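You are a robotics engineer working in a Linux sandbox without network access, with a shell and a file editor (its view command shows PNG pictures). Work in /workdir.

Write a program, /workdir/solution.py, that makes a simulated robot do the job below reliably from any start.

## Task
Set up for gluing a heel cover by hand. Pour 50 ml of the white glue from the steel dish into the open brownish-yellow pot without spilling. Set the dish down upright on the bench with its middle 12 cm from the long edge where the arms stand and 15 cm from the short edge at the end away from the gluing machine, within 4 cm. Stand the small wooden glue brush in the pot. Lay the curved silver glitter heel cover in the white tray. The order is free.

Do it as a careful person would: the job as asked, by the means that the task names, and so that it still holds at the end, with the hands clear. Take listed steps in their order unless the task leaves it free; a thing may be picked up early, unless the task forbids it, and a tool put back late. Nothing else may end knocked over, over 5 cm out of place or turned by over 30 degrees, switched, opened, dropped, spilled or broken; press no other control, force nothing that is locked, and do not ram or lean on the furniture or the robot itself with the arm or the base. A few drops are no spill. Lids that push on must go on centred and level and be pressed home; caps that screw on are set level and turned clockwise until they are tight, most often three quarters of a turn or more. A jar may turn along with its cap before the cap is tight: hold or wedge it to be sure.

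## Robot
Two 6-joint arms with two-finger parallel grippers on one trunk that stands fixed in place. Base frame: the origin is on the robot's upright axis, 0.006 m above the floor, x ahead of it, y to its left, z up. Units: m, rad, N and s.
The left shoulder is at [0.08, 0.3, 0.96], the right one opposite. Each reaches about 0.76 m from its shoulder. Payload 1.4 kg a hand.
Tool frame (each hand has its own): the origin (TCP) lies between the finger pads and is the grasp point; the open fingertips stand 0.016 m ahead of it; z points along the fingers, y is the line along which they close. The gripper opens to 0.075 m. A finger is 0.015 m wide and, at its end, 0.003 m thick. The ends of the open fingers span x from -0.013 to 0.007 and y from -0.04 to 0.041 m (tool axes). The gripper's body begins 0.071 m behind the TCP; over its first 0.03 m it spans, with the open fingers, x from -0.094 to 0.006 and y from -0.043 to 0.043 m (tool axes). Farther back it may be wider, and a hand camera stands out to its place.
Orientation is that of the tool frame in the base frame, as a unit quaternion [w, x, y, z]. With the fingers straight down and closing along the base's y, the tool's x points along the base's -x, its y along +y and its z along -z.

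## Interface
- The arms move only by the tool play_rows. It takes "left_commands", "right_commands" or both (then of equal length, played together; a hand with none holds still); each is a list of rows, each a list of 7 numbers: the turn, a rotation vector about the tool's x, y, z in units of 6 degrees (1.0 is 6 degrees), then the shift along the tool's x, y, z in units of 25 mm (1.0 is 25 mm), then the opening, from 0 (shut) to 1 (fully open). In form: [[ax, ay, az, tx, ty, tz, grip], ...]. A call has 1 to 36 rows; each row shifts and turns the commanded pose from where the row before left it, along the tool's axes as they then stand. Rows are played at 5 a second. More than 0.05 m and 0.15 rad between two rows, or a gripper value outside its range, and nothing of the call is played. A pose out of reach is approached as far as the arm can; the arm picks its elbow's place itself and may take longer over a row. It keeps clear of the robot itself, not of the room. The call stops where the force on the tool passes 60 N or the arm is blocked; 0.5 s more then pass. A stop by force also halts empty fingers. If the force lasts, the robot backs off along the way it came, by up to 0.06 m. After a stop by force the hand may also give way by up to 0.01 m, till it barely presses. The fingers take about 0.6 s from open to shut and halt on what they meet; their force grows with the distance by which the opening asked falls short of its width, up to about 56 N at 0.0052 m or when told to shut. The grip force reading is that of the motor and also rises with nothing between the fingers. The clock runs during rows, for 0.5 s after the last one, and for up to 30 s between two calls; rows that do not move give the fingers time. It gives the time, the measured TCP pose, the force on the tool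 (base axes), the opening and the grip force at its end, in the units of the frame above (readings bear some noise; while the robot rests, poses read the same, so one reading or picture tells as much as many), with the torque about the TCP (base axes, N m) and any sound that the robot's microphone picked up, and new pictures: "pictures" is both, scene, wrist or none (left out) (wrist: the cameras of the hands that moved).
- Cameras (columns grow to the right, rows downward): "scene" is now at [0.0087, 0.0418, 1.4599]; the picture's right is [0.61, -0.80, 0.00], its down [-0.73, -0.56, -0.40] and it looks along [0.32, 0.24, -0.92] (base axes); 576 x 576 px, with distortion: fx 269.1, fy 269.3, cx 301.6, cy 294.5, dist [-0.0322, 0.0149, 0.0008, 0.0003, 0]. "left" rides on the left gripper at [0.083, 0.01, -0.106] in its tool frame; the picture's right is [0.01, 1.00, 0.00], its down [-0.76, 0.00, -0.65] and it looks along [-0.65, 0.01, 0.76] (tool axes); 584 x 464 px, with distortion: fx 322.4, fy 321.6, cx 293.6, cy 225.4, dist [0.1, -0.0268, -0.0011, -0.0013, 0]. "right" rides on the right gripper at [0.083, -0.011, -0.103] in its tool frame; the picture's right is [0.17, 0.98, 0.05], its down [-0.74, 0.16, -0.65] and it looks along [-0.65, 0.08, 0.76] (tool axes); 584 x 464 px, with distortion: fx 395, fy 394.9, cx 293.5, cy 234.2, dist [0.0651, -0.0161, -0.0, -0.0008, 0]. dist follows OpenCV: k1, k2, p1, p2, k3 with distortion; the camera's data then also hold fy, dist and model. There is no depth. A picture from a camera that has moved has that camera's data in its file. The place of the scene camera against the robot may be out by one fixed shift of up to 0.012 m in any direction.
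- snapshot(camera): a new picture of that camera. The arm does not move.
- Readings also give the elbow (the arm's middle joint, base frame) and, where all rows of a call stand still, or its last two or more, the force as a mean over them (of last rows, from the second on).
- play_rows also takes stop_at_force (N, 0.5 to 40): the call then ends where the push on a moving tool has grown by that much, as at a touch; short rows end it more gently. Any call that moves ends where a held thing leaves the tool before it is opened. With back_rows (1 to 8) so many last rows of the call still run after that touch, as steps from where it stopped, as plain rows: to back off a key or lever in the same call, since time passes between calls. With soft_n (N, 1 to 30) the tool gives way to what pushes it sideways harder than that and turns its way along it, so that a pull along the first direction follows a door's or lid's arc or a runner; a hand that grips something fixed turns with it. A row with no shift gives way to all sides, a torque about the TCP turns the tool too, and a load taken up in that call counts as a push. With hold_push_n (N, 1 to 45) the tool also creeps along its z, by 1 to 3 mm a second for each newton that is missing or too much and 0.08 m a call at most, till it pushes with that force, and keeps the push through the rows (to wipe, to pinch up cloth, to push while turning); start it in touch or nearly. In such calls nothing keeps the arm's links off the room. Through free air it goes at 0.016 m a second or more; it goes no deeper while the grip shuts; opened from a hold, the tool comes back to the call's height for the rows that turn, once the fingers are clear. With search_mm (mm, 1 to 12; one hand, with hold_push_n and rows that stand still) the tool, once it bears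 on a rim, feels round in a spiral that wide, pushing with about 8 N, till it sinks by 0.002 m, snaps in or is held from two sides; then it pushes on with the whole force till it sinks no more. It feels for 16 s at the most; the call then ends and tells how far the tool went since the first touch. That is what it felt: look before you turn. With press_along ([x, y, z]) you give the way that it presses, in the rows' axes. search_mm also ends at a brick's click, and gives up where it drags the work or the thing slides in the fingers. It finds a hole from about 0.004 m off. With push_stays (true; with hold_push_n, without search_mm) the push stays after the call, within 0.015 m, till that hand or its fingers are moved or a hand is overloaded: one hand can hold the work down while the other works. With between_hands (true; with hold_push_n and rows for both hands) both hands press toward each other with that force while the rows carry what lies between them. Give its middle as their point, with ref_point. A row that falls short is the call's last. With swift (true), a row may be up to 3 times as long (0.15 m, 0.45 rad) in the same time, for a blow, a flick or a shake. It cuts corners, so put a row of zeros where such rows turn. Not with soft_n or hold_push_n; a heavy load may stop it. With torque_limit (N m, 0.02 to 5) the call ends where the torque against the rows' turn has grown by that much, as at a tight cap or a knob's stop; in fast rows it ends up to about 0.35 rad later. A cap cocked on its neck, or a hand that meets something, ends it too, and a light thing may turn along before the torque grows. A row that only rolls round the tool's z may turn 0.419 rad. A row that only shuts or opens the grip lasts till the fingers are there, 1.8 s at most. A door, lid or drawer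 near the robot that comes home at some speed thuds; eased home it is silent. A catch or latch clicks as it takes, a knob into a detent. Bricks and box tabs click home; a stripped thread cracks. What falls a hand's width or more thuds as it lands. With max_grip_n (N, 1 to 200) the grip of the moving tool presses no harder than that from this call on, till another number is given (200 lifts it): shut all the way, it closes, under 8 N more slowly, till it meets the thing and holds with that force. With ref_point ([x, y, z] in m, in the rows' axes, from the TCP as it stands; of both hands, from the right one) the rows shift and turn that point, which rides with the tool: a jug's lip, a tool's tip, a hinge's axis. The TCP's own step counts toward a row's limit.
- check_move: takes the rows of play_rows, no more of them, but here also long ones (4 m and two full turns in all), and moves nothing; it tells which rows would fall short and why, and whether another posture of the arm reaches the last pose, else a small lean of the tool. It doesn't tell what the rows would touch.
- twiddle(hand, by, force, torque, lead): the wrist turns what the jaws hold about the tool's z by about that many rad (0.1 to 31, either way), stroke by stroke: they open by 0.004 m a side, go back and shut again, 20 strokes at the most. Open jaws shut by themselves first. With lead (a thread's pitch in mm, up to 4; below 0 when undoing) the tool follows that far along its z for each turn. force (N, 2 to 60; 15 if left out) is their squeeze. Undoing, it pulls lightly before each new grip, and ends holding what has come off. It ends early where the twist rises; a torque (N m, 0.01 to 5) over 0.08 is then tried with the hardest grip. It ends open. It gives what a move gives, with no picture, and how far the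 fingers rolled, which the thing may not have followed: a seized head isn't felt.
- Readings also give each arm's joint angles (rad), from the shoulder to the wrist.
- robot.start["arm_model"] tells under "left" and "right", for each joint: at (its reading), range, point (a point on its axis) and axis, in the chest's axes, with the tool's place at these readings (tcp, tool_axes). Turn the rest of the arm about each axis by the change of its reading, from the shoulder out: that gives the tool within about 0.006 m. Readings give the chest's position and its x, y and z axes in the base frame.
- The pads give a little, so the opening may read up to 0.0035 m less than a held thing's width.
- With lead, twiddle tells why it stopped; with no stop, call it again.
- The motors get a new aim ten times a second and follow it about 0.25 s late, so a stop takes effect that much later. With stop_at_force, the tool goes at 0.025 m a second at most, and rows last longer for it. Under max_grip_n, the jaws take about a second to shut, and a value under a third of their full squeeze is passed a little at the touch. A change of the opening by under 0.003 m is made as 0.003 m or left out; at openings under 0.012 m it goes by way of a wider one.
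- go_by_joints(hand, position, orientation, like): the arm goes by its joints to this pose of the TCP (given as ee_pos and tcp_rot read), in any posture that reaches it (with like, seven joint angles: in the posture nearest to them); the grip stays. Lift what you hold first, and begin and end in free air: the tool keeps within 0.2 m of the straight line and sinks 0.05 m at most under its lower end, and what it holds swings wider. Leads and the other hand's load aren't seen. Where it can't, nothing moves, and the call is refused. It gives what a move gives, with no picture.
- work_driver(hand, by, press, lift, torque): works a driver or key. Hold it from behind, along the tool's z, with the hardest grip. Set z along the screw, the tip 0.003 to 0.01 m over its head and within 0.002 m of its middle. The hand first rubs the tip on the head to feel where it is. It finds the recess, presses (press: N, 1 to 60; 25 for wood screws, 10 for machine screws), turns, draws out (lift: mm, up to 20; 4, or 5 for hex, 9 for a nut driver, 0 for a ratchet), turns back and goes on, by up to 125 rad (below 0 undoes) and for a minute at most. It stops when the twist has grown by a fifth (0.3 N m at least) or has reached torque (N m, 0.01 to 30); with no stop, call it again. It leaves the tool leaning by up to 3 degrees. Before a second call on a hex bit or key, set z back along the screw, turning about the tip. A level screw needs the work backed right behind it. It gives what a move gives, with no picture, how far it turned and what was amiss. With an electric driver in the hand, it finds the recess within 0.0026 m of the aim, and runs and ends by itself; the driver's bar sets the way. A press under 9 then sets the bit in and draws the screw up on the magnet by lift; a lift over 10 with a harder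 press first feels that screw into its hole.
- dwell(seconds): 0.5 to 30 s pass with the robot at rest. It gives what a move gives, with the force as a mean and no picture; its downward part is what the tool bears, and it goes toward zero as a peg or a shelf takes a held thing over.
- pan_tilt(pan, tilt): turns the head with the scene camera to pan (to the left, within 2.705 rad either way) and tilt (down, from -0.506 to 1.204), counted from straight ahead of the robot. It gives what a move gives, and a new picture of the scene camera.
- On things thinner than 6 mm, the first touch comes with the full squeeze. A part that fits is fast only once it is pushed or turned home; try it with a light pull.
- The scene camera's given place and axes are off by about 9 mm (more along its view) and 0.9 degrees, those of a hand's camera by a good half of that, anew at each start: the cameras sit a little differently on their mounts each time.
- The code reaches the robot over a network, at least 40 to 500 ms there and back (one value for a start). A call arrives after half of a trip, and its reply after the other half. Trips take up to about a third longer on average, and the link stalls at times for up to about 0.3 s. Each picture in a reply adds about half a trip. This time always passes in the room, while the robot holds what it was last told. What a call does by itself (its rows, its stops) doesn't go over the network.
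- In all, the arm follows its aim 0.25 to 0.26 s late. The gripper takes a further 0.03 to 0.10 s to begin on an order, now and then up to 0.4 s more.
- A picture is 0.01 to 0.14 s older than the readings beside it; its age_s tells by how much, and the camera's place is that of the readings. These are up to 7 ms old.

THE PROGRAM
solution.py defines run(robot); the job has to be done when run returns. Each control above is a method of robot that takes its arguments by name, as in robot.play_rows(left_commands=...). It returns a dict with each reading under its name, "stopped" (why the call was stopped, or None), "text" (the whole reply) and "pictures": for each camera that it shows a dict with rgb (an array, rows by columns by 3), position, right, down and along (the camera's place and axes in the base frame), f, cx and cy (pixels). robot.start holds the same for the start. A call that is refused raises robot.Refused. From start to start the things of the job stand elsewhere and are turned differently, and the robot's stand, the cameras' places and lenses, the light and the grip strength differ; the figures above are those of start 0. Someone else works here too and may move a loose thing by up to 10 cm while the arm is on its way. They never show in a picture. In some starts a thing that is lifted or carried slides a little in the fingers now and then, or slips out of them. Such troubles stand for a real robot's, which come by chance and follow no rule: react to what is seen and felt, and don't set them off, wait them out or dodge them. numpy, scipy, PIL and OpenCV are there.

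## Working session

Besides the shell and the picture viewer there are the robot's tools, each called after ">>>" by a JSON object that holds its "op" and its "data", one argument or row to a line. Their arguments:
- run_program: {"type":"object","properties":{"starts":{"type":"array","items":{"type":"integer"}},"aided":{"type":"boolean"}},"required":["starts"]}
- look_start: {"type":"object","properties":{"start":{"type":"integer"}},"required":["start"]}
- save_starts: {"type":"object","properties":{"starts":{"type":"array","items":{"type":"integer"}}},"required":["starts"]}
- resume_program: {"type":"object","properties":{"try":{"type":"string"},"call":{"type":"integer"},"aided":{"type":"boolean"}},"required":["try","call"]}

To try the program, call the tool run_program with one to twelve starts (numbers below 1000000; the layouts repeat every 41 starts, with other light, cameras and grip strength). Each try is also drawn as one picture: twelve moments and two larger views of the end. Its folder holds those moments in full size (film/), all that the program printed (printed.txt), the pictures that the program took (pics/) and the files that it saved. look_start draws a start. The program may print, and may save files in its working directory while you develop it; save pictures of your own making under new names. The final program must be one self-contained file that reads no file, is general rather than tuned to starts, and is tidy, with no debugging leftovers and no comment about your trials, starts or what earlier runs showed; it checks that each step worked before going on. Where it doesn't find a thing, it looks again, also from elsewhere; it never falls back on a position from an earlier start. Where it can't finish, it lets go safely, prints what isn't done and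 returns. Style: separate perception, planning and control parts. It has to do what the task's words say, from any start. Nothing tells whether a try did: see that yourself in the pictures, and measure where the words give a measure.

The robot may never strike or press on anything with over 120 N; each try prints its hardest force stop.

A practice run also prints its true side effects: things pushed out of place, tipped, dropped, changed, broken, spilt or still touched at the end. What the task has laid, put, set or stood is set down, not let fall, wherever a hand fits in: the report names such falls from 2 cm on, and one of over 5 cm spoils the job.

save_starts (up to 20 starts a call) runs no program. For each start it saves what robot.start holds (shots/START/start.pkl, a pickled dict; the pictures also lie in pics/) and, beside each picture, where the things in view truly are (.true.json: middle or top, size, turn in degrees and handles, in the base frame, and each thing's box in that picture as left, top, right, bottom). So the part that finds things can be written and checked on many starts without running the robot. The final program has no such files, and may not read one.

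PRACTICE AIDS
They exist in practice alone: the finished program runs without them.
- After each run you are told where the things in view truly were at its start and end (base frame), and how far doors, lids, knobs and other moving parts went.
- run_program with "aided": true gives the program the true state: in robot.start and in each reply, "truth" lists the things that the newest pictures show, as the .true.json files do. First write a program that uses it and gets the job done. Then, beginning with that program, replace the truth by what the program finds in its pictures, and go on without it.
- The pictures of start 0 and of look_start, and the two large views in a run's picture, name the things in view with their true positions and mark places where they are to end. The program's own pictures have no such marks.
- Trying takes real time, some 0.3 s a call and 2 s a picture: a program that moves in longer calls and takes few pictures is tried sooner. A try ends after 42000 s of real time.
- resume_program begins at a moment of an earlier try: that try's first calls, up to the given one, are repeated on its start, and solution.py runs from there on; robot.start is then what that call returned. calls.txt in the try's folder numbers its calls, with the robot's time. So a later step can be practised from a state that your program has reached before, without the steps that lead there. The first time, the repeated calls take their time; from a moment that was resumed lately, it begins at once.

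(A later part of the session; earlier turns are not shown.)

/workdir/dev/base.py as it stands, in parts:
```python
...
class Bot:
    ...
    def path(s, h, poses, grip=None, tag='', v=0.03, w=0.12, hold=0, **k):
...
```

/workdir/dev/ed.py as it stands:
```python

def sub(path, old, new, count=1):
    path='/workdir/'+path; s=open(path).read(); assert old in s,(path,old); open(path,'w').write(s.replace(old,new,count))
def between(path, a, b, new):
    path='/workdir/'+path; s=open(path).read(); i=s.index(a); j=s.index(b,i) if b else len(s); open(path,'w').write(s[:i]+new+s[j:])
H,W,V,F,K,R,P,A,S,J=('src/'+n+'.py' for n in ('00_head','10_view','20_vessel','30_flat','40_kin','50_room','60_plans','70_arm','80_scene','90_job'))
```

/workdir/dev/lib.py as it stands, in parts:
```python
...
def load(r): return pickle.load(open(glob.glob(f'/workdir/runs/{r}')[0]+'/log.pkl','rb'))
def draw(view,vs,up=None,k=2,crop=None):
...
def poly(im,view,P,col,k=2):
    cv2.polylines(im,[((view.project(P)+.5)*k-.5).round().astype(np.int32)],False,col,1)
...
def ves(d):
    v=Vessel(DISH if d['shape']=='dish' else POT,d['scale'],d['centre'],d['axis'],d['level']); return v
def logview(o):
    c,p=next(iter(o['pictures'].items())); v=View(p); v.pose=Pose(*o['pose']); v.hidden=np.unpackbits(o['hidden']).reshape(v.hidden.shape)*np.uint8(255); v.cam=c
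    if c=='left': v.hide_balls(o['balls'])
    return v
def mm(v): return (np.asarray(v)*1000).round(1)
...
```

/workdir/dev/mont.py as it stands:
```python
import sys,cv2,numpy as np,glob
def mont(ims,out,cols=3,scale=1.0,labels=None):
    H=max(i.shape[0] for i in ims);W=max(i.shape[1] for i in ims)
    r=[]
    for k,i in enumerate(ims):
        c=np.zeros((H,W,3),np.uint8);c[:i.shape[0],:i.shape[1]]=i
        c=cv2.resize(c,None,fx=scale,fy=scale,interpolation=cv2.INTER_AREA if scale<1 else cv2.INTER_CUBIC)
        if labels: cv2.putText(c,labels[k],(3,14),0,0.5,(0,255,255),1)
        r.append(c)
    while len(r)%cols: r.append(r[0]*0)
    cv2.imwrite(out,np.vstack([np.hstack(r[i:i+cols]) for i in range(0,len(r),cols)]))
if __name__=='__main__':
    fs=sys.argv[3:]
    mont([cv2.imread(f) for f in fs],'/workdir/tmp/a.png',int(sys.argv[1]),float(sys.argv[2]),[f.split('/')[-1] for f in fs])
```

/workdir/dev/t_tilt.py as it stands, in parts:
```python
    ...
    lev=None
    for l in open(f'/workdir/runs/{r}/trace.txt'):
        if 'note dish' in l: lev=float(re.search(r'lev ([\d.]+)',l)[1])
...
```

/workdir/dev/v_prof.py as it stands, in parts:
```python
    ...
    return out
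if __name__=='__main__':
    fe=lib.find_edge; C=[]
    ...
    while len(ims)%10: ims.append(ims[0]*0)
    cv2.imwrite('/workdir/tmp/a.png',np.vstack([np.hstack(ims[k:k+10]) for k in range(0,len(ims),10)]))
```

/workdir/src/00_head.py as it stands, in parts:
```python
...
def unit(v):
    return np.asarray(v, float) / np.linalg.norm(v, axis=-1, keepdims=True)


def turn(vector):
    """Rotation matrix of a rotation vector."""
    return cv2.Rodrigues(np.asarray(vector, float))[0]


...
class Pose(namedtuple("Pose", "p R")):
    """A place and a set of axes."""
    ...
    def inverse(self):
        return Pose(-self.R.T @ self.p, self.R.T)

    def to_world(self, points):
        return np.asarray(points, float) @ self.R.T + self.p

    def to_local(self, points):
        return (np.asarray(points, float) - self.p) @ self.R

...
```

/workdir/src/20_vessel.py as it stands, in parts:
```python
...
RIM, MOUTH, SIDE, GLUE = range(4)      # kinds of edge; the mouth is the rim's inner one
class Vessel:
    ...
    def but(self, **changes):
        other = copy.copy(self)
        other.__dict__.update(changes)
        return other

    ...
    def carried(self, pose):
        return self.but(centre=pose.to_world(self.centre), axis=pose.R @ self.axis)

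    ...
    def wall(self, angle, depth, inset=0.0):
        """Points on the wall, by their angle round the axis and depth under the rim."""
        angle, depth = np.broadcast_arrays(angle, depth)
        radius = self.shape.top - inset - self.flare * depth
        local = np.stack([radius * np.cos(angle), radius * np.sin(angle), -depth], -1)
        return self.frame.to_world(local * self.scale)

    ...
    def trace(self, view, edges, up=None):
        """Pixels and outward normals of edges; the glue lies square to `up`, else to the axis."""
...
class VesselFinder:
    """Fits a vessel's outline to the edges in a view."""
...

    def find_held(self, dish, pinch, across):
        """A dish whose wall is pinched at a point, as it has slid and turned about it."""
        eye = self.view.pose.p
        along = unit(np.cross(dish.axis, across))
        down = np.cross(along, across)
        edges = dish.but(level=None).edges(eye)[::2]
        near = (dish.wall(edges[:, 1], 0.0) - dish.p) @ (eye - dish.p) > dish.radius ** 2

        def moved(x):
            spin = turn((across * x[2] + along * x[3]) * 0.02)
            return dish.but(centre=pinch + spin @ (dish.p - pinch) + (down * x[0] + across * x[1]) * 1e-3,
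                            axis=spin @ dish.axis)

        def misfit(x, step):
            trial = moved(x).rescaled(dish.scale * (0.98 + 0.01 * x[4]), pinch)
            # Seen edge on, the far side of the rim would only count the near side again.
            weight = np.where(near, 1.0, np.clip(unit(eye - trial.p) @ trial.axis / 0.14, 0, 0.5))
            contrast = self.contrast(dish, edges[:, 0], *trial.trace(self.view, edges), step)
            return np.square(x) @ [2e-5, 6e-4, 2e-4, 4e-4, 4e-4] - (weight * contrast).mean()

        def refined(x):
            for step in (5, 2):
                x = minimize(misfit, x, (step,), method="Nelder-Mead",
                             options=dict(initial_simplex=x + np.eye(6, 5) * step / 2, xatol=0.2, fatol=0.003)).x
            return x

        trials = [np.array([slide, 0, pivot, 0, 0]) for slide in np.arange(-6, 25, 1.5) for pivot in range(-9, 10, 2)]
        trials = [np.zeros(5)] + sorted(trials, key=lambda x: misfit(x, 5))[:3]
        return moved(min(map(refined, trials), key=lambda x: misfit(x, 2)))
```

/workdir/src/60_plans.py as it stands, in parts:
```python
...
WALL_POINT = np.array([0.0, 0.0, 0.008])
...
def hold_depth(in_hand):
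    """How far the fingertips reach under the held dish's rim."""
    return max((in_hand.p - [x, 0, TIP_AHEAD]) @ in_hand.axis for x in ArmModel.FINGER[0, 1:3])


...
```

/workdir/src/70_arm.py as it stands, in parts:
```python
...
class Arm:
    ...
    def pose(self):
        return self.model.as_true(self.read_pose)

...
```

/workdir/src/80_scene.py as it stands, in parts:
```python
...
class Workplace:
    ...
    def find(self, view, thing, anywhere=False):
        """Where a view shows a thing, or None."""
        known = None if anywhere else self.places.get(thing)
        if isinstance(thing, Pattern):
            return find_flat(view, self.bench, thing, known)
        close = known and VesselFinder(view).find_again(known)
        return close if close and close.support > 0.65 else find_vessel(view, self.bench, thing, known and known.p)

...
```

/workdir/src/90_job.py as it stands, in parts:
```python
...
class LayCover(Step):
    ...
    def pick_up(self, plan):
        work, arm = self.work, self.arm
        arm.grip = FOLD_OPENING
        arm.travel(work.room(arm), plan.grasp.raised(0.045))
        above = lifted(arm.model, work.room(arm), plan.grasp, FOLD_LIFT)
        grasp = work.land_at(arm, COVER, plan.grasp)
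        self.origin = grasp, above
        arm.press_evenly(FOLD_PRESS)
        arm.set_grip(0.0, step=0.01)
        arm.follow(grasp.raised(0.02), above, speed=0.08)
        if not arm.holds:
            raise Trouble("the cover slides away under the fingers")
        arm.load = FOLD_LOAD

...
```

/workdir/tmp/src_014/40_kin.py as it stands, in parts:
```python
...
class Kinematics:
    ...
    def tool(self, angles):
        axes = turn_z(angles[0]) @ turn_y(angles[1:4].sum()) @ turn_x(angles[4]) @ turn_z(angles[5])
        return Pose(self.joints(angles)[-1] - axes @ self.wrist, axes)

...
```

```bash
cd /workdir/dev && cat > v_hold.py <<'E'
from lib import *
ims=[]
for r in sys.argv[1:]:
    L=load(r); T=open(f'/workdir/runs/{r}/trace.txt').read().split('\n'); out=[]
    for n,i in enumerate([int(l[1:4]) for l in T if '] hold ' in l][:8]):
        o=L[i][1]; v=logview(o); tool=Pose(*o['tools']['right']); ih=ves(o['in_hand']); d=ih.carried(tool).but(level=None)
        f=VesselFinder(v).find_held(d,tool.to_world(WALL_POINT),tool.R[:,1]); g=f.carried(tool.inverse())
        ang=lambda h:(np.degrees(math.asin(abs(h.axis[1]))).round(1),np.degrees(math.atan2(h.axis[0],-h.axis[2])).round(1))
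        out.append(f'{i}: {ang(ih)[0]},{ang(ih)[1]} -> {ang(g)[0]},{ang(g)[1]}')
        if n in (0,2,4):
            im=draw(v,[f],k=1); poly(im,v,d.wall(np.linspace(0,6.3,60),0.),(0,0,255),1); im=cv2.resize(im,None,fx=.66,fy=.66,interpolation=cv2.INTER_AREA); cv2.putText(im,f'{r}:{i}',(2,12),0,.45,(0,255,255),1); ims.append(im)
    print(r,*out,sep=' | ')
ims=ims[:12]
while len(ims)%4: ims.append(ims[0]*0)
cv2.imwrite('/workdir/tmp/a.png',np.vstack([np.hstack(ims[k:k+4]) for k in range(0,len(ims),4)]))
E
OMP_NUM_THREADS=1 python v_hold.py 019_start29 019_start16 019_start7 019_start44 018_start16 018_start44 018_start7 016_start10 016_start19 016_start25
```

```text
019_start29 | 140: 17.0,0.5 -> 16.3,-6.7 | 142: 16.3,-6.7 -> 14.9,-7.9 | 145: 14.9,-7.9 -> 15.6,-4.9 | 164: 15.6,-4.9 -> 12.5,-5.7
019_start16 | 91: 16.9,-0.3 -> 15.0,-6.2 | 93: 15.0,-6.2 -> 13.7,-5.4 | 98: 13.7,-5.4 -> 12.1,-5.7 | 119: 12.1,-5.7 -> 12.6,-7.6 | 124: 12.6,-7.6 -> 8.5,-5.9 | 133: 8.5,-5.9 -> 14.1,0.9 | 182: 17.2,0.5 -> 14.8,-4.5 | 185: 14.8,-4.5 -> 15.0,-2.9
019_start7 | 84: 16.9,0.1 -> 14.9,-6.7 | 86: 14.9,-6.7 -> 15.7,-7.8 | 91: 15.7,-7.8 -> 14.0,-9.9 | 111: 14.0,-9.9 -> 13.2,-7.0 | 150: 16.8,-0.3 -> 13.2,-10.8 | 151: 13.2,-10.8 -> 9.5,-11.5 | 186: 16.6,-0.1 -> 14.2,-5.7 | 188: 14.2,-5.7 -> 14.0,-4.9
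019_start44 | 115: 16.9,-48.9 -> 17.0,-44.2 | 117: 17.0,-44.2 -> 16.3,-45.0 | 121: 16.3,-45.0 -> 16.2,-45.6 | 143: 16.2,-45.6 -> 15.9,-41.0
018_start16 | 188: 17.1,-9.8 -> 15.8,-11.0 | 190: 15.8,-11.0 -> 15.8,-11.4 | 194: 15.8,-11.4 -> 15.3,-11.2 | 213: 15.3,-11.2 -> 15.2,-12.8
018_start44 | 92: 16.8,-48.7 -> 17.3,-43.3 | 94: 17.3,-43.3 -> 16.6,-44.6 | 99: 16.6,-44.6 -> 16.3,-44.9 | 117: 16.3,-44.9 -> 16.8,-40.2
018_start7 | 85: 17.1,-10.3 -> 14.8,-9.7 | 87: 14.8,-9.7 -> 14.6,-12.1 | 92: 14.6,-12.1 -> 15.5,-9.7 | 112: 15.5,-9.7 -> 16.3,-12.1
016_start10 | 89: 17.1,0.4 -> 14.3,-8.4 | 91: 17.3,2.4 -> 16.3,-2.2 | 96: 18.9,3.0 -> 20.4,3.5 | 114: 20.6,-0.2 -> 18.5,-3.2
016_start19 | 119: 16.4,-18.9 -> 14.2,-19.7 | 121: 15.2,-18.5 -> 14.1,-20.2 | 126: 14.5,-19.3 -> 14.8,-19.0 | 134: 14.6,-19.9 -> 16.3,-20.7 | 146: 16.2,-20.8 -> 17.6,-19.2
016_start25 | 108: 17.2,-29.3 -> 17.0,-28.3 | 109: 17.0,-28.4 -> 16.1,-28.4 | 155: 17.2,-29.2 -> 15.7,-28.8 | 157: 15.2,-29.1 -> 15.1,-29.6 | 161: 15.2,-29.6 -> 15.3,-28.7 | 179: 15.2,-29.2 -> 15.6,-25.8
```

View /workdir/tmp/a.png

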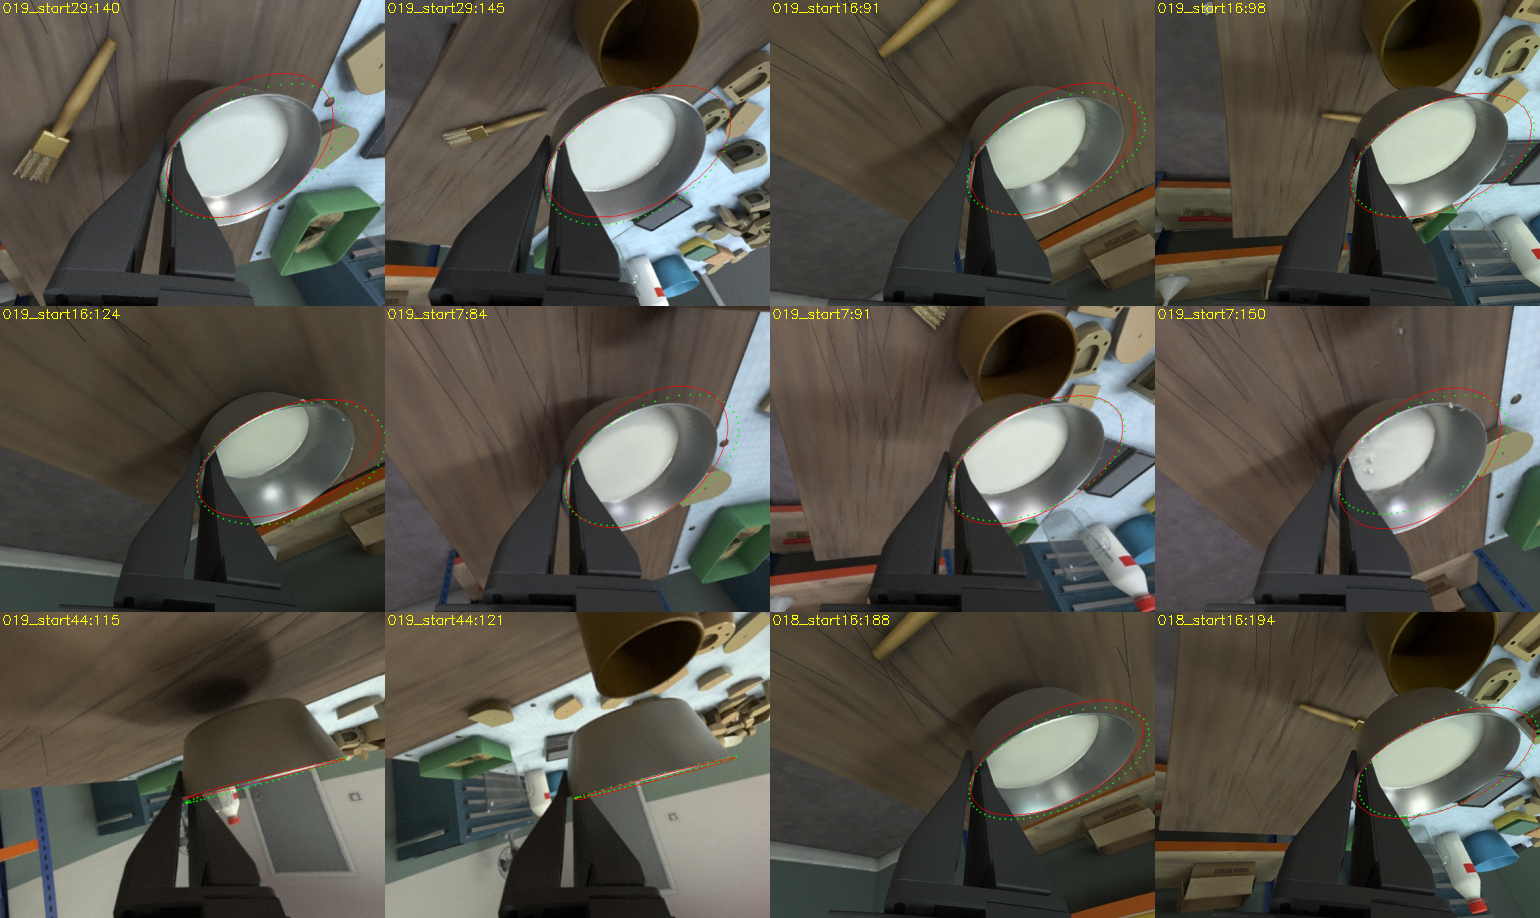

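```bash
cd /workdir/dev && cat > v_hold.py <<'E'
from lib import *
import os
from multiprocessing import Pool
def gather(runs):
    out=[]
    for r in runs:
        p=f'/workdir/tmp/h_{r}.pkl'
        if not os.path.exists(p):
            L=load(r); T=open(f'/workdir/runs/{r}/trace.txt').read().split('\n'); rows=[]; first=True
            for l in T:
                if 'set_grip' in l: first=True
                if '] hold ' in l:
                    i=int(l[1:4]); o=L[i][1]
                    if 'in_hand' not in o or 'right' not in o['pictures']: continue
                    if first: ih0=o['in_hand']
                    rows.append((r,i,first,dict({k:o[k] for k in ('pictures','pose','hidden','balls','tools')},in_hand=ih0))); first=False
            pickle.dump(rows,open(p,'wb'))
        out+=pickle.load(open(p,'rb'))
    return out
RUNS='019_start29 019_start16 019_start7 019_start44 018_start16 018_start44 018_start7 016_start10 016_start19 016_start25 016_start44 015_start3 014_start3 014_start12'.split()
ang=lambda h:f'{np.degrees(math.asin(abs(h.axis[1]))):.1f},{np.degrees(math.atan2(h.axis[0],-h.axis[2])):.1f} {mm(h.p).round()}'
def one(row):
    r,i,first,o=row
    v=logview(o); tool=Pose(*o['tools']['right']); ih=ves(o['in_hand']); d=ih.carried(tool).but(level=None); F=VesselFinder(v)
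    fs=[F.find(d.but(axis=turn(tool.R@[a,b,0])@d.axis,centre=d.p+unit(d.p-v.pose.p)*c),.02,lean=.3) for a in (-.1,0,.1) for b in (-.1,0,.1) for c in (0,.01)]
    f=max([x for x in fs if x],key=lambda x:x.support,default=None)
    im=draw(v,[f],k=1); poly(im,v,d.wall(np.linspace(0,6.3,60),0.),(0,0,255),1); im=cv2.resize(im,None,fx=.66,fy=.66,interpolation=cv2.INTER_AREA); cv2.putText(im,f'{r}:{i}',(2,12),0,.45,(0,255,255),1)
    return f"{r}:{i} cam {mm(tool.to_local(v.pose.p))} {ang(ih)} -> {f and ang(f.carried(tool.inverse()))} {f and round(f.support,2)}",im
if __name__=='__main__':
    with Pool(2) as p: res=p.map(one,[x for x in gather(RUNS) if x[2]])
    print('\n'.join(x[0] for x in res)); ims=[x[1] for x in res][:12]
    cv2.imwrite('/workdir/tmp/a.png',np.vstack([np.hstack(ims[k:k+4]) for k in range(0,len(ims),4)]))
E
OMP_NUM_THREADS=1 python v_hold.py
```

```text
Traceback (most recent call last):
  File "/workdir/dev/v_hold.py", line 30, in <module>
    with Pool(2) as p: res=p.map(one,[x for x in gather(RUNS) if x[2]])
                                                 ~~~~~~^^^^^^
  File "/workdir/dev/v_hold.py", line 9, in gather
    L=load(r); T=open(f'/workdir/runs/{r}/trace.txt').read().split('\n'); rows=[]; first=True
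                 ~~~~^^^^^^^^^^^^^^^^^^^^^^^^^^^^^^^^
FileNotFoundError: [Errno 2] No such file or directory: '/workdir/runs/015_start3/trace.txt'
```

View /workdir/tmp/a.png

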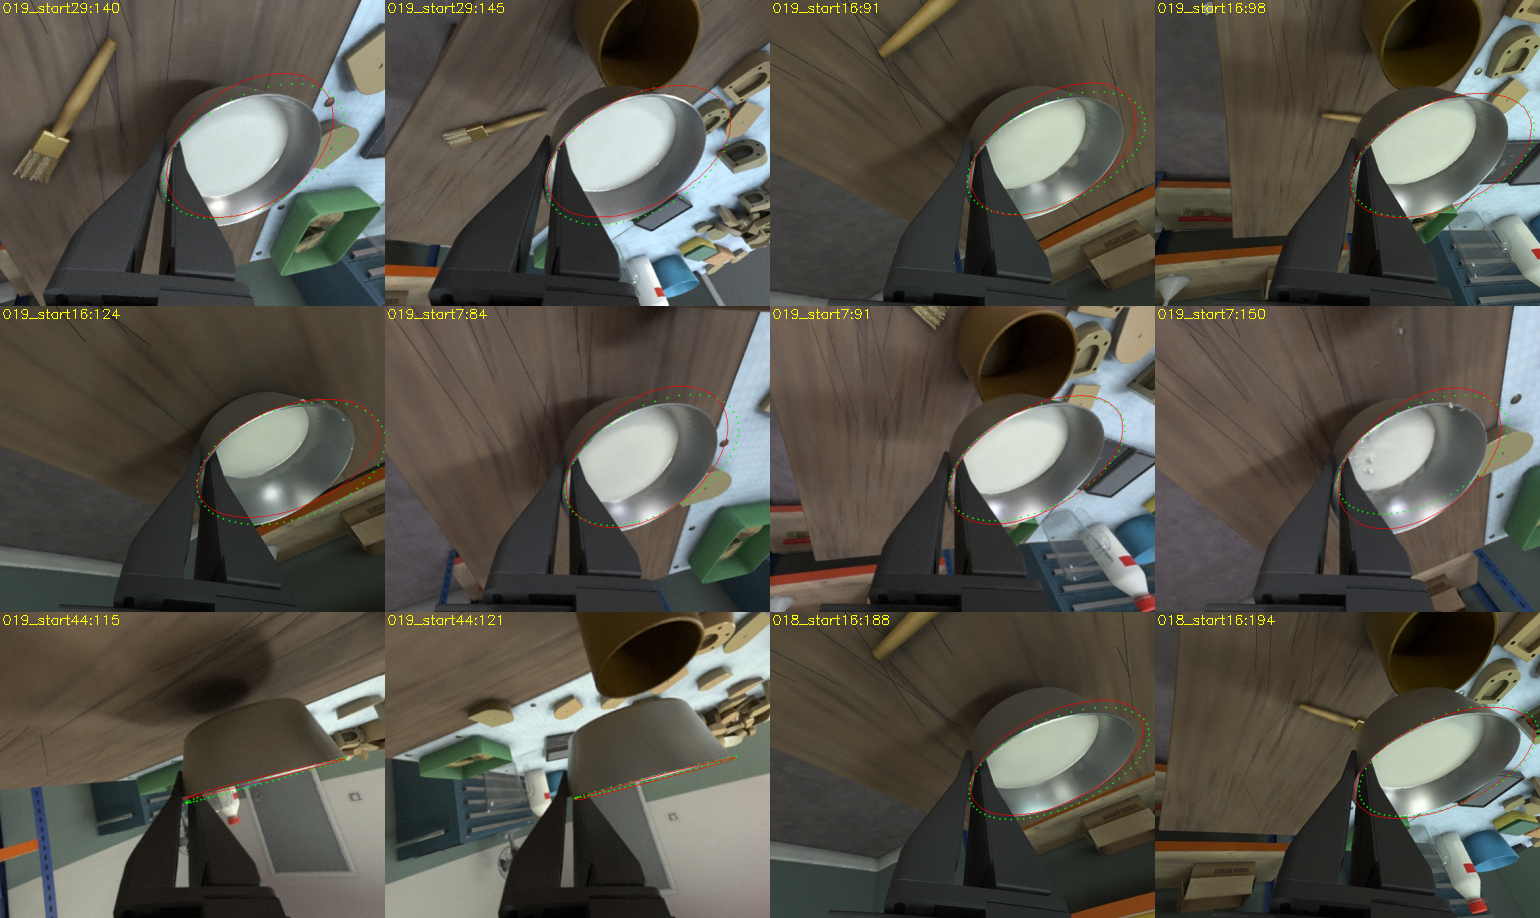

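```bash
cd /workdir/dev && sed -i "s/ 015_start3 014_start3 014_start12//" v_hold.py && OMP_NUM_THREADS=1 python v_hold.py
```

```text
019_start29:140 cam [  79.6    0.6 -102.5] 17.0,0.5 [-1. 50. 10.] -> 16.7,-0.8 [-9. 45.  7.] 0.95
019_start16:91 cam [  86.5  -14.6 -103.5] 16.9,-0.3 [ 0. 49. 11.] -> 16.9,-0.4 [-8. 47. 11.] 1.0
019_start16:182 cam [  86.5  -14.6 -103.5] 17.2,0.5 [ -0. -50.   6.] -> 15.6,0.1 [-10. -46.   5.] 0.84
019_start7:84 cam [  83.2   -3.2 -105.6] 16.9,0.1 [ 0. 50.  6.] -> 17.4,-2.0 [-7. 46.  4.] 0.96
019_start7:150 cam [  83.1   -3.3 -105.6] 16.8,-0.3 [-0. 52.  5.] -> 17.0,0.2 [-8. 47.  4.] 0.93
019_start7:186 cam [  83.1   -3.3 -105.6] 16.6,-0.1 [ -1. -51.   6.] -> 14.0,0.7 [-11. -49.   8.] 0.89
019_start7:221 cam [  83.1   -3.3 -105.6] 17.7,-0.3 [ -1. -49.   6.] -> 14.7,-0.5 [-11. -48.   7.] 0.91
019_start44:115 cam [  86.9  -10.4 -106.8] 16.9,-48.9 [ 4. 49. 10.] -> 15.6,-47.4 [-553.  292.  717.] 1.0
018_start16:188 cam [  86.3  -14.6 -103.3] 17.1,-9.8 [ 1. 49. 12.] -> 15.9,-11.7 [-4. 48. 13.] 0.96
018_start44:92 cam [  86.6  -10.2 -106.5] 16.8,-48.7 [ 2. 49. 10.] -> 17.6,-46.7 [-137.  172.  215.] 1.0
018_start7:85 cam [  83.2   -3.2 -105.6] 17.1,-10.3 [-0. 51.  9.] -> 15.6,-10.8 [-4. 48.  9.] 1.0
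016_start10:89 cam [  81.8   -6.5 -110.3] 17.1,0.4 [ 0. 49.  8.] -> 15.6,0.1 [-7. 45.  8.] 1.0
016_start19:119 cam [  76.7   -3.7 -111.6] 16.4,-18.9 [-3. 54.  7.] -> 13.4,-18.3 [-10.  51.  11.] 0.83
016_start25:108 cam [ 77.5 -11.2 -93.7] 17.2,-29.3 [-1. 50.  9.] -> 22.6,-38.3 [24. 62.  4.] 0.61
016_start25:155 cam [ 77.5 -11.2 -93.7] 17.2,-29.2 [ 2. 49.  8.] -> 15.5,-29.1 [-3. 52. 10.] 0.92
016_start44:147 cam [  86.6  -10.2 -106.5] 17.5,-48.2 [ -0. -50.  10.] -> 13.4,-46.0 [-497. -153.  547.] 1.0/workdir/src/00_head.py:58: RuntimeWarning: invalid value encountered in divide
  return np.asarray(v, float) / np.linalg.norm(v, axis=-1, keepdims=True)
/workdir/src/00_head.py:58: RuntimeWarning: invalid value encountered in divide
  return np.asarray(v, float) / np.linalg.norm(v, axis=-1, keepdims=True)
```

View /workdir/tmp/a.png

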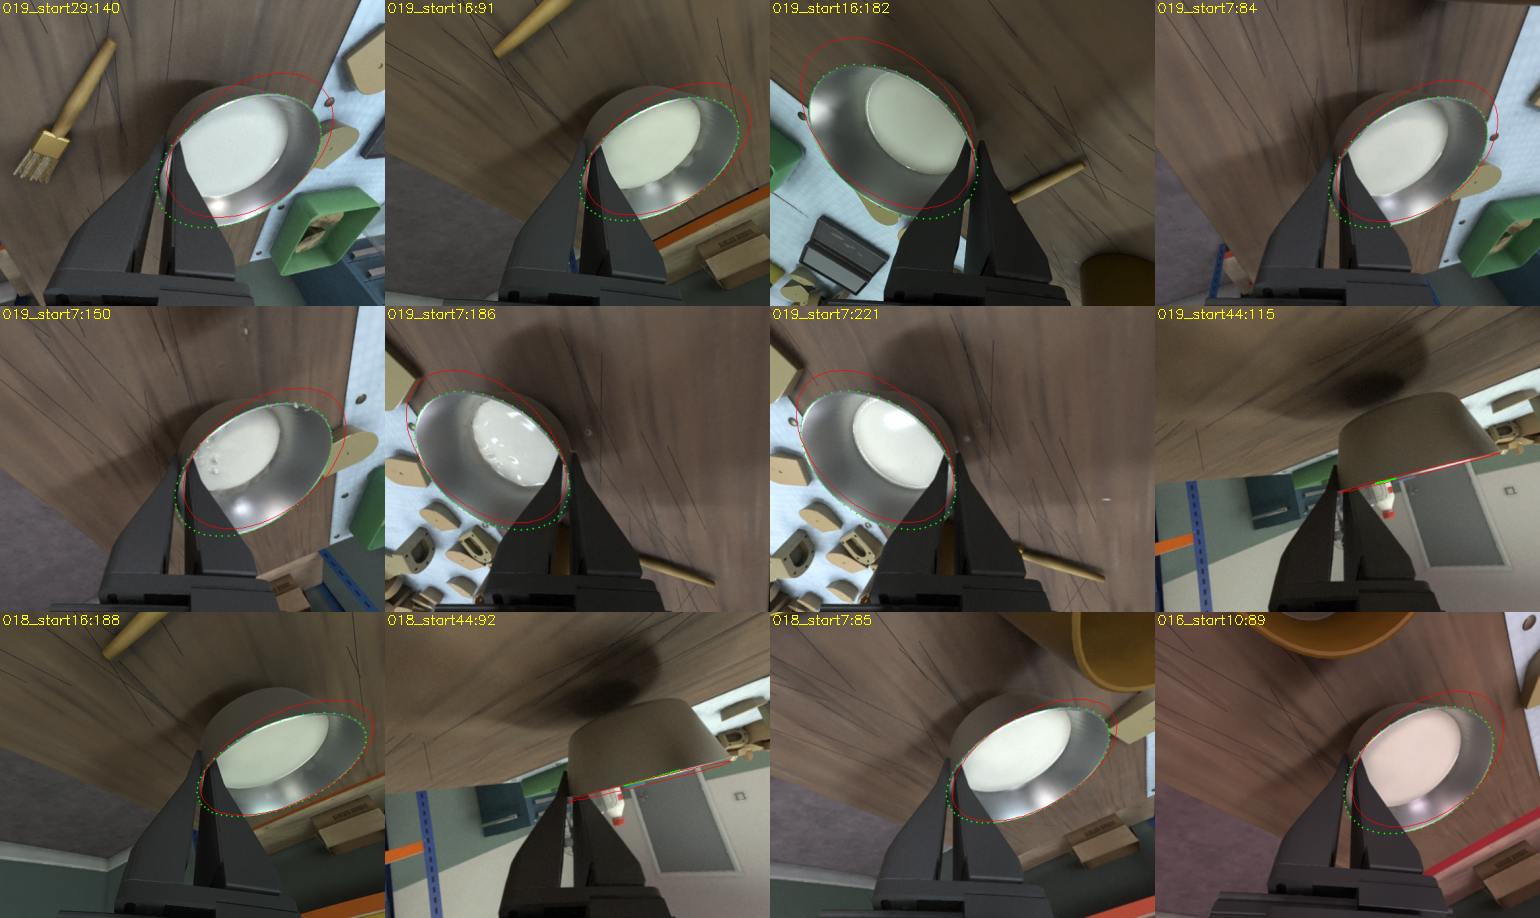

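```bash
cd /workdir/dev && python - <<'E'
from ed import *
between(V,'    def find_held(self',None,'''    def find_held(self, dish, pinch, across):
        """A dish whose wall is pinched at a point, as it has slid and turned about it."""
        eye = self.view.pose.p
        along = unit(np.cross(dish.axis, across))
        axes = np.c_[np.cross(along, across), along, across]
        edges = dish.but(level=None).edges(eye)[::2]
        near = (dish.wall(edges[:, 1], 0.0) - dish.p) @ (eye - dish.p) > dish.radius ** 2

        def moved(x):
            spin = turn(axes[:, 1:] @ x[3:] * 0.02)
            return dish.but(centre=pinch + spin @ (dish.p - pinch) + axes @ x[:3] * 1e-3, axis=spin @ dish.axis)

        def misfit(x, step):
            trial = moved(x)
            # Seen edge on, the far side of the rim would only count the near side again.
            weight = np.where(near, 1.0, np.clip(unit(eye - trial.p) @ trial.axis / 0.3, 0, 1))
            contrast = self.contrast(dish, edges[:, 0], *trial.trace(self.view, edges), step)
            return np.square(x) @ [2e-5, 2e-4, 4e-4, 6e-4, 3e-4] - (weight * contrast).mean()

        def refined(x):
            for step in (5, 2):
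                x = minimize(misfit, x, (step,), method="Nelder-Mead",
                             options=dict(initial_simplex=x + np.eye(6, 5) * step / 2, xatol=0.2, fatol=0.003)).x
            return x

        inward = np.sign((pinch - dish.p) @ across)
        trials = [np.array([slide, -swing, 0.4 * swing * inward, 0, pivot])
                  for slide, swing, pivot in itertools.product(range(-6, 25, 2), (0, 5, 10), range(-8, 9, 2))]
        trials = [np.zeros(5)] + sorted(trials, key=lambda x: misfit(x, 6))[:3]
        return moved(min(map(refined, trials), key=lambda x: misfit(x, 2)))


''')
E
cat > t_hold.py <<'E'
from v_hold import *
def run1(r):
    out=[];ims=[]
    for _,i,first,o in gather([r]):
        v=logview(o); tool=Pose(*o['tools']['right']); F=VesselFinder(v)
        if first: ih=ves(o['in_hand']).but(level=None); out.append(f'\n   {ang(ih)} =>')
        t=time.process_time(); f=F.find_held(ih.carried(tool),tool.to_world(WALL_POINT),tool.R[:,1]); t=time.process_time()-t; ih=f.carried(tool.inverse()); out.append(f'{i}: {ang(ih)} d{mm(hold_depth(ih)):.0f} |')
        im=cv2.resize(draw(v,[f],k=1)[40:400],None,fx=.45,fy=.45,interpolation=cv2.INTER_AREA); cv2.putText(im,f'{r}:{i}',(2,12),0,.45,(0,255,255),1); ims.append(im)
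    return r+f' {t:.1f}s'+' '.join(out),ims
with Pool(2) as p: res=p.map(run1,sys.argv[1:] or RUNS)
print('\n'.join(x[0] for x in res)); ims=sum((x[1] for x in res),[])[:54]
while len(ims)%6: ims.append(ims[0]*0)
cv2.imwrite('/workdir/tmp/a.png',np.vstack([np.hstack(ims[k:k+6]) for k in range(0,len(ims),6)]))
E
OMP_NUM_THREADS=1 python t_hold.py
```

```text
019_start29 0.2s
   17.0,0.5 [-1. 50. 10.] => 140: 16.4,0.2 [-10.  47.  10.] d19 | 142: 16.3,2.3 [-12.  48.  12.] d17 | 145: 15.8,1.5 [-12.  49.  14.] d15 | 164: 15.6,2.4 [-13.  50.  15.] d14 |
019_start16 0.2s
   16.9,-0.3 [ 0. 49. 11.] => 91: 16.8,-0.4 [-8. 47. 10.] d19 | 93: 16.9,-0.5 [-8. 46. 10.] d19 | 98: 17.0,-0.8 [-8. 47. 11.] d19 | 119: 16.7,0.2 [-8. 49. 13.] d17 | 124: 16.0,0.3 [-9. 49. 13.] d16 | 133: 15.6,0.5 [-9. 49. 14.] d15 | 
   17.2,0.5 [ -0. -50.   6.] => 182: 16.7,0.0 [-10. -46.   4.] d25 | 185: 15.2,-1.1 [-11. -47.   6.] d22 |
019_start7 0.2s
   16.9,0.1 [ 0. 50.  6.] => 84: 17.0,-0.7 [-8. 50.  8.] d22 | 86: 15.9,-3.0 [-9. 51. 11.] d19 | 91: 15.4,-3.5 [-9. 52. 13.] d18 | 111: 16.1,-3.2 [-9. 52. 12.] d18 | 
   16.8,-0.3 [-0. 52.  5.] => 150: 17.1,1.5 [-9. 50.  8.] d22 | 151: 17.0,1.5 [-9. 50.  8.] d22 | 
   16.6,-0.1 [ -1. -51.   6.] => 186: 15.5,-0.1 [-10. -48.   4.] d24 | 188: 14.1,-2.7 [-10. -51.  10.] d20 | 
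   17.7,-0.3 [ -1. -49.   6.] => 221: 18.2,-0.4 [ -9. -47.   3.] d27 | 224: 15.8,-0.9 [-10. -47.   4.] d24 |
019_start44 0.2s
   16.9,-48.9 [ 4. 49. 10.] => 115: 7.4,-36.5 [11. 48. 17.] d3 | 117: 2.1,-26.7 [15. 48. 28.] d-12 | 121: 0.6,-28.5 [18. 50. 26.] d-14 | 143: 1.6,-30.2 [16. 49. 26.] d-15 |
018_start16 0.2s
   17.1,-9.8 [ 1. 49. 12.] => 188: 15.9,-10.9 [-5. 50. 14.] d17 | 190: 15.4,-11.2 [-6. 50. 15.] d16 | 194: 16.0,-10.2 [-6. 51. 17.] d15 | 213: 15.6,-10.4 [-6. 53. 19.] d14 |
018_start44 0.2s
   16.8,-48.7 [ 2. 49. 10.] => 92: 16.8,-44.7 [ 3. 53.  9.] d23 | 94: 13.6,-32.4 [12. 55. 17.] d9 | 99: 12.0,-32.3 [17. 58. 16.] d7 | 117: 14.2,-32.4 [18. 59. 15.] d10 |
018_start7 0.2s
   17.1,-10.3 [-0. 51.  9.] => 85: 15.3,-10.5 [-4. 49. 10.] d20 | 87: 15.5,-10.1 [-5. 49. 11.] d20 | 92: 15.6,-9.6 [-5. 51. 13.] d19 | 112: 15.6,-10.9 [-5. 53. 21.] d12 |
016_start10 0.2s
   17.1,0.4 [ 0. 49.  8.] => 89: 15.6,0.3 [-7. 45.  7.] d21 | 91: 15.1,0.5 [-8. 46.  8.] d19 | 96: 15.6,2.8 [-9. 50. 13.] d16 | 114: 14.0,2.7 [-10.  50.  15.] d13 |
016_start19 0.2s
   16.4,-18.9 [-3. 54.  7.] => 119: 13.5,-18.4 [-10.  51.  11.] d22 | 121: 13.1,-18.4 [-10.  51.  12.] d21 | 126: 14.4,-19.3 [-8. 52. 18.] d16 | 134: 15.2,-20.0 [-3. 54. 33.] d2 | 146: 15.7,-17.9 [-1. 53. 39.] d-5 |
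016_start25 0.2s
   17.2,-29.3 [-1. 50.  9.] => 108: 17.5,-28.4 [ 8. 50. 25.] d8 | 109: 17.1,-28.1 [ 7. 52. 28.] d5 | 
   17.2,-29.2 [ 2. 49.  8.] => 155: 15.1,-28.7 [-4. 51. 10.] d24 | 157: 14.6,-28.8 [-5. 53. 12.] d22 | 161: 14.3,-21.9 [-8. 54.  7.] d26 | 179: 14.5,-24.6 [-5. 55. 15.] d20 |
016_start44 0.2s
   17.5,-48.2 [ -0. -50.  10.] => 147: 15.7,-33.6 [ 11. -50.  12.] d15 | 150: 15.3,-31.7 [  7. -50.   8.] d20 |
```

View /workdir/tmp/a.png

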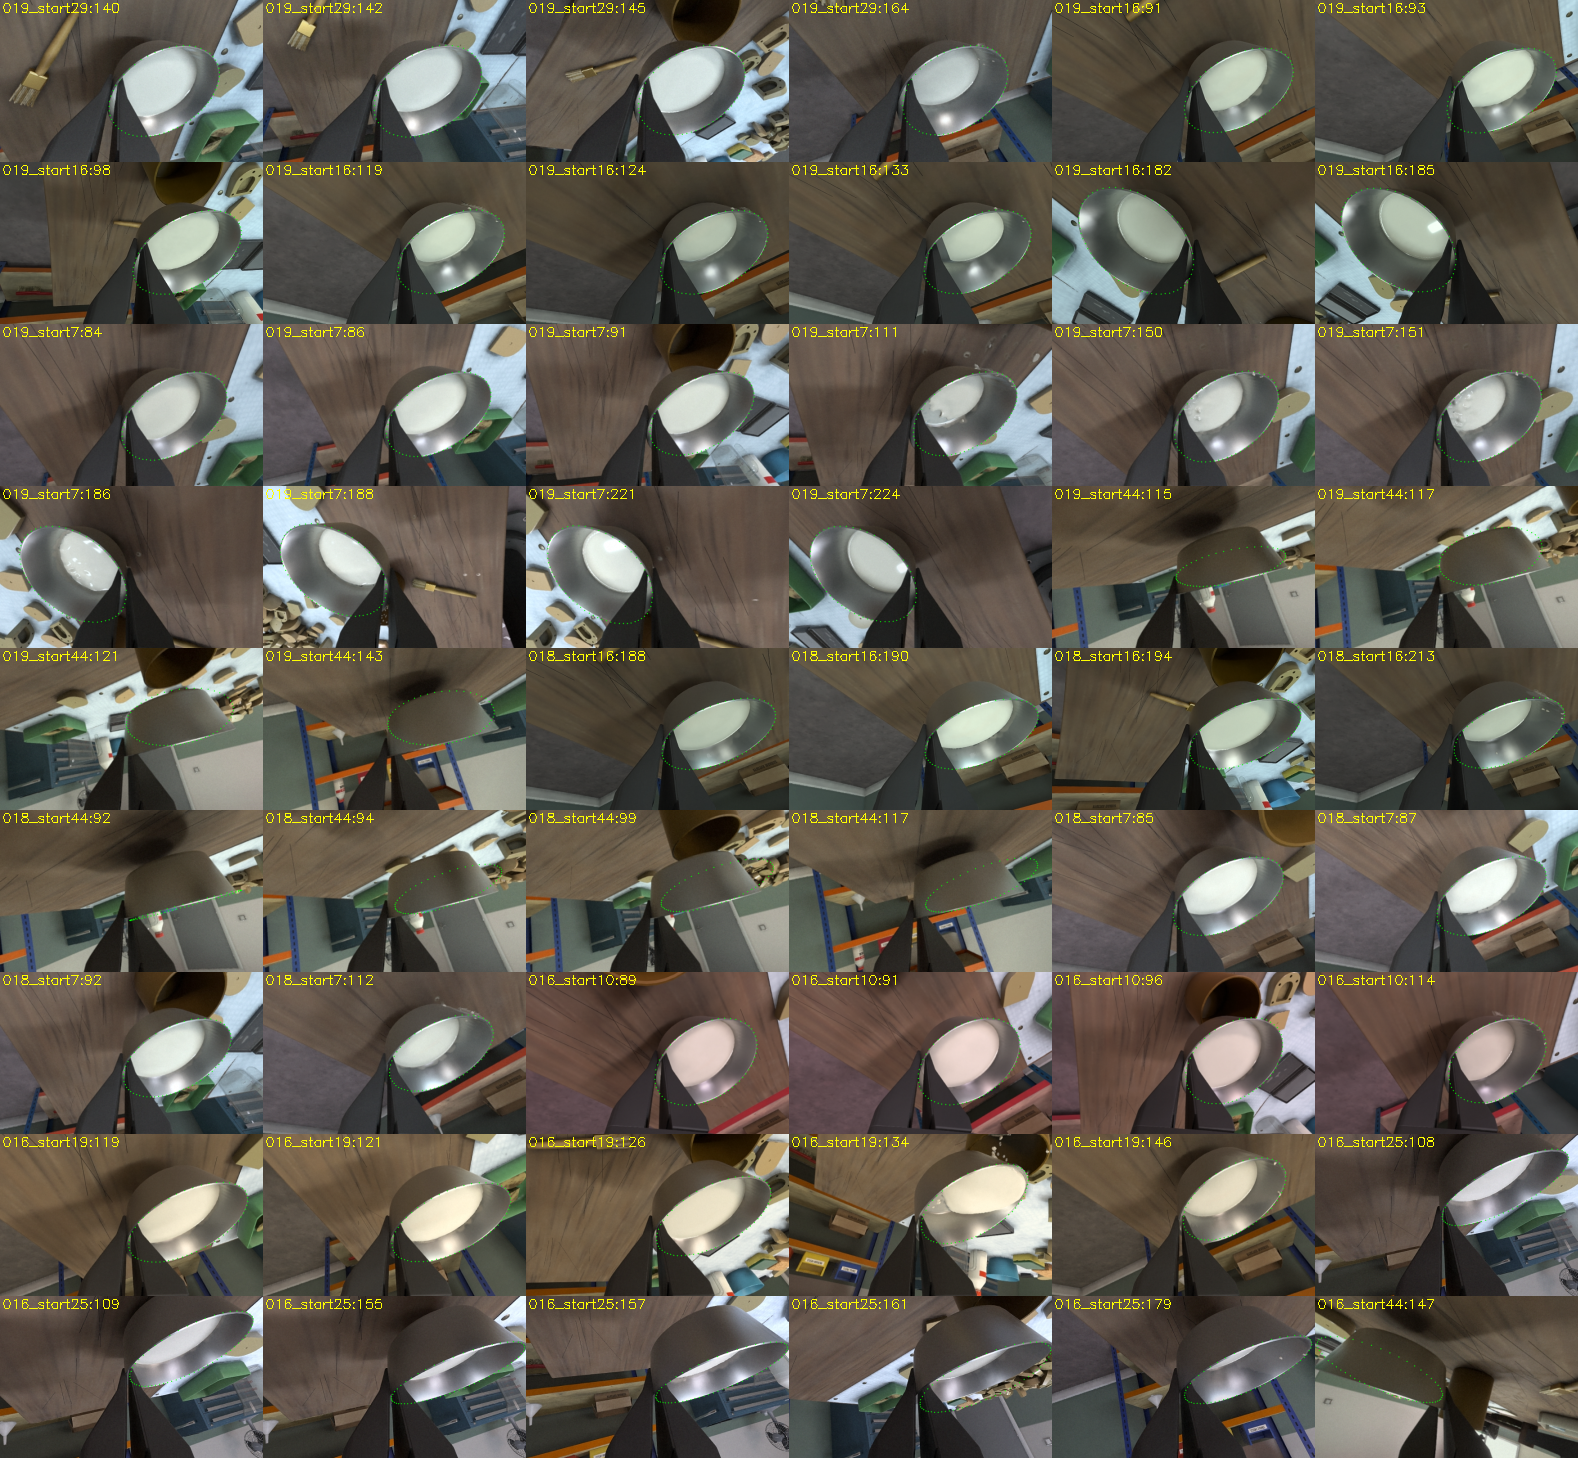

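```bash
cd /workdir/dev && python - <<'E'
from ed import *
between(V,'    def find_held(self',None,'''    def find_held(self, dish, pinch, across):
        """A dish whose wall is pinched at a point, as it has slid and turned about it."""
        sight = self.view.pose.p - dish.p
        along = unit(np.cross(dish.axis, across))
        axes = np.c_[np.cross(along, across), along, across]
        edges = np.array([(MOUTH, angle, 0, 0.01, 0) for angle in np.arange(60) * math.pi / 30])
        # Seen edge on, the far side of the rim would only count the near side again.
        near = (dish.wall(edges[:, 1], 0.0) - dish.p) @ sight > dish.radius ** 2
        weight = np.where(near, 1.0, np.clip(unit(sight) @ dish.axis * 5 - 0.4, 0, 1))

        def moved(x):
            spin = turn(axes[:, 1:] @ x[3:] * 0.02)
            return dish.but(centre=pinch + spin @ (dish.p - pinch) + axes @ x[:3] * 1e-3, axis=spin @ dish.axis)

        def misfit(x, step):
            contrast = self.contrast(dish, np.full(60, RIM), *moved(x).trace(self.view, edges), step)
            return np.square(x) @ [5e-5, 2e-4, 8e-4, 1e-3, 5e-4] - (weight * contrast).mean()

        def refined(x):
            for step in (5, 2):
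                x = minimize(misfit, x, (step,), method="Nelder-Mead",
                             options=dict(initial_simplex=x + np.eye(6, 5) * step / 2, xatol=0.2, fatol=0.003)).x
            return x

        inward = np.sign((pinch - dish.p) @ across)
        trials = [np.array([slide, -swing, 0.4 * swing * inward, 0, pivot])
                  for slide, swing, pivot in itertools.product(range(-6, 25, 2), (0, 5, 10), range(-8, 9, 2))]
        trials = [np.zeros(5)] + sorted(trials, key=lambda x: misfit(x, 6))[:4]
        best = min(map(refined, trials), key=lambda x: misfit(x, 2))
        return moved(best) if misfit(best, 3) < misfit(np.zeros(5), 3) - 0.05 else dish


''')
E
OMP_NUM_THREADS=1 python t_hold.py
```

```text
019_start29 0.2s
   17.0,0.5 [-1. 50. 10.] => 140: 16.3,1.0 [-9. 47.  9.] d20 | 142: 16.3,1.0 [-9. 47.  9.] d20 | 145: 16.3,1.0 [-9. 47.  9.] d20 | 164: 16.3,1.0 [-9. 47.  9.] d20 |
019_start16 0.2s
   16.9,-0.3 [ 0. 49. 11.] => 91: 16.6,1.0 [-7. 49. 12.] d18 | 93: 16.6,1.0 [-7. 49. 12.] d18 | 98: 16.6,1.0 [-7. 49. 12.] d18 | 119: 16.6,1.0 [-7. 49. 12.] d18 | 124: 16.6,1.0 [-7. 49. 12.] d18 | 133: 16.6,1.0 [-7. 49. 12.] d18 | 
   17.2,0.5 [ -0. -50.   6.] => 182: 15.6,1.4 [-10. -48.   6.] d22 | 185: 15.6,1.4 [-10. -48.   6.] d22 |
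019_start7 0.2s
   16.9,0.1 [ 0. 50.  6.] => 84: 15.7,-0.5 [-7. 49.  8.] d22 | 86: 16.2,-2.0 [-8. 51. 10.] d20 | 91: 16.2,-2.0 [-8. 51. 10.] d20 | 111: 16.2,-2.0 [-8. 51. 10.] d20 | 
   16.8,-0.3 [-0. 52.  5.] => 150: 16.2,1.8 [-7. 49.  7.] d23 | 151: 16.2,1.8 [-7. 49.  7.] d23 | 
   16.6,-0.1 [ -1. -51.   6.] => 186: 14.5,0.4 [ -9. -48.   4.] d23 | 188: 14.1,-2.3 [ -8. -50.   8.] d21 | 
   17.7,-0.3 [ -1. -49.   6.] => 221: 16.2,-0.4 [ -9. -47.   4.] d25 | 224: 16.2,-0.4 [ -9. -47.   4.] d25 |
019_start44 0.3s
   16.9,-48.9 [ 4. 49. 10.] => 115: 16.9,-48.9 [ 4. 49. 10.] d20 | 117: 16.9,-48.9 [ 4. 49. 10.] d20 | 121: 16.9,-48.9 [ 4. 49. 10.] d20 | 143: 16.9,-48.9 [ 4. 49. 10.] d20 |
018_start16 0.2s
   17.1,-9.8 [ 1. 49. 12.] => 188: 15.8,-11.0 [-4. 49. 13.] d18 | 190: 15.8,-11.0 [-4. 49. 13.] d18 | 194: 15.8,-11.0 [-4. 49. 13.] d18 | 213: 15.8,-11.0 [-4. 49. 13.] d18 |
018_start44 0.2s
   16.8,-48.7 [ 2. 49. 10.] => 92: 17.6,-48.8 [ 6. 50. 10.] d20 | 94: 17.6,-48.8 [ 6. 50. 10.] d20 | 99: 17.6,-48.8 [ 6. 50. 10.] d20 | 117: 17.6,-48.8 [ 6. 50. 10.] d20 |
018_start7 0.3s
   17.1,-10.3 [-0. 51.  9.] => 85: 15.2,-9.7 [-4. 50. 11.] d20 | 87: 15.2,-9.7 [-4. 50. 11.] d20 | 92: 15.2,-9.7 [-4. 50. 11.] d20 | 112: 16.2,-11.9 [-2. 50. 14.] d17 |
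016_start10 0.2s
   17.1,0.4 [ 0. 49.  8.] => 89: 15.5,2.2 [-8. 48. 10.] d18 | 91: 15.5,2.2 [-8. 48. 10.] d18 | 96: 15.5,2.2 [-8. 48. 10.] d18 | 114: 15.5,2.2 [-8. 48. 10.] d18 |
016_start19 0.3s
   16.4,-18.9 [-3. 54.  7.] => 119: 13.6,-18.2 [-8. 50.  9.] d23 | 121: 13.6,-18.2 [-8. 50.  9.] d23 | 126: 14.4,-19.4 [-6. 51. 16.] d17 | 134: 14.7,-20.0 [-1. 53. 30.] d4 | 146: 15.6,-18.1 [ 1. 52. 36.] d-2 |
016_start25 0.2s
   17.2,-29.3 [-1. 50.  9.] => 108: 16.9,-28.4 [ 8. 51. 26.] d6 | 109: 16.9,-28.4 [ 8. 51. 26.] d6 | 
   17.2,-29.2 [ 2. 49.  8.] => 155: 15.3,-29.3 [-2. 50.  8.] d24 | 157: 15.3,-29.3 [-2. 50.  8.] d24 | 161: 15.3,-29.3 [-2. 50.  8.] d24 | 179: 15.1,-25.2 [-2. 50.  9.] d23 |
016_start44 0.2s
   17.5,-48.2 [ -0. -50.  10.] => 147: 15.9,-48.5 [ -1. -50.  10.] d24 | 150: 15.9,-48.5 [ -1. -50.  10.] d24 |
```

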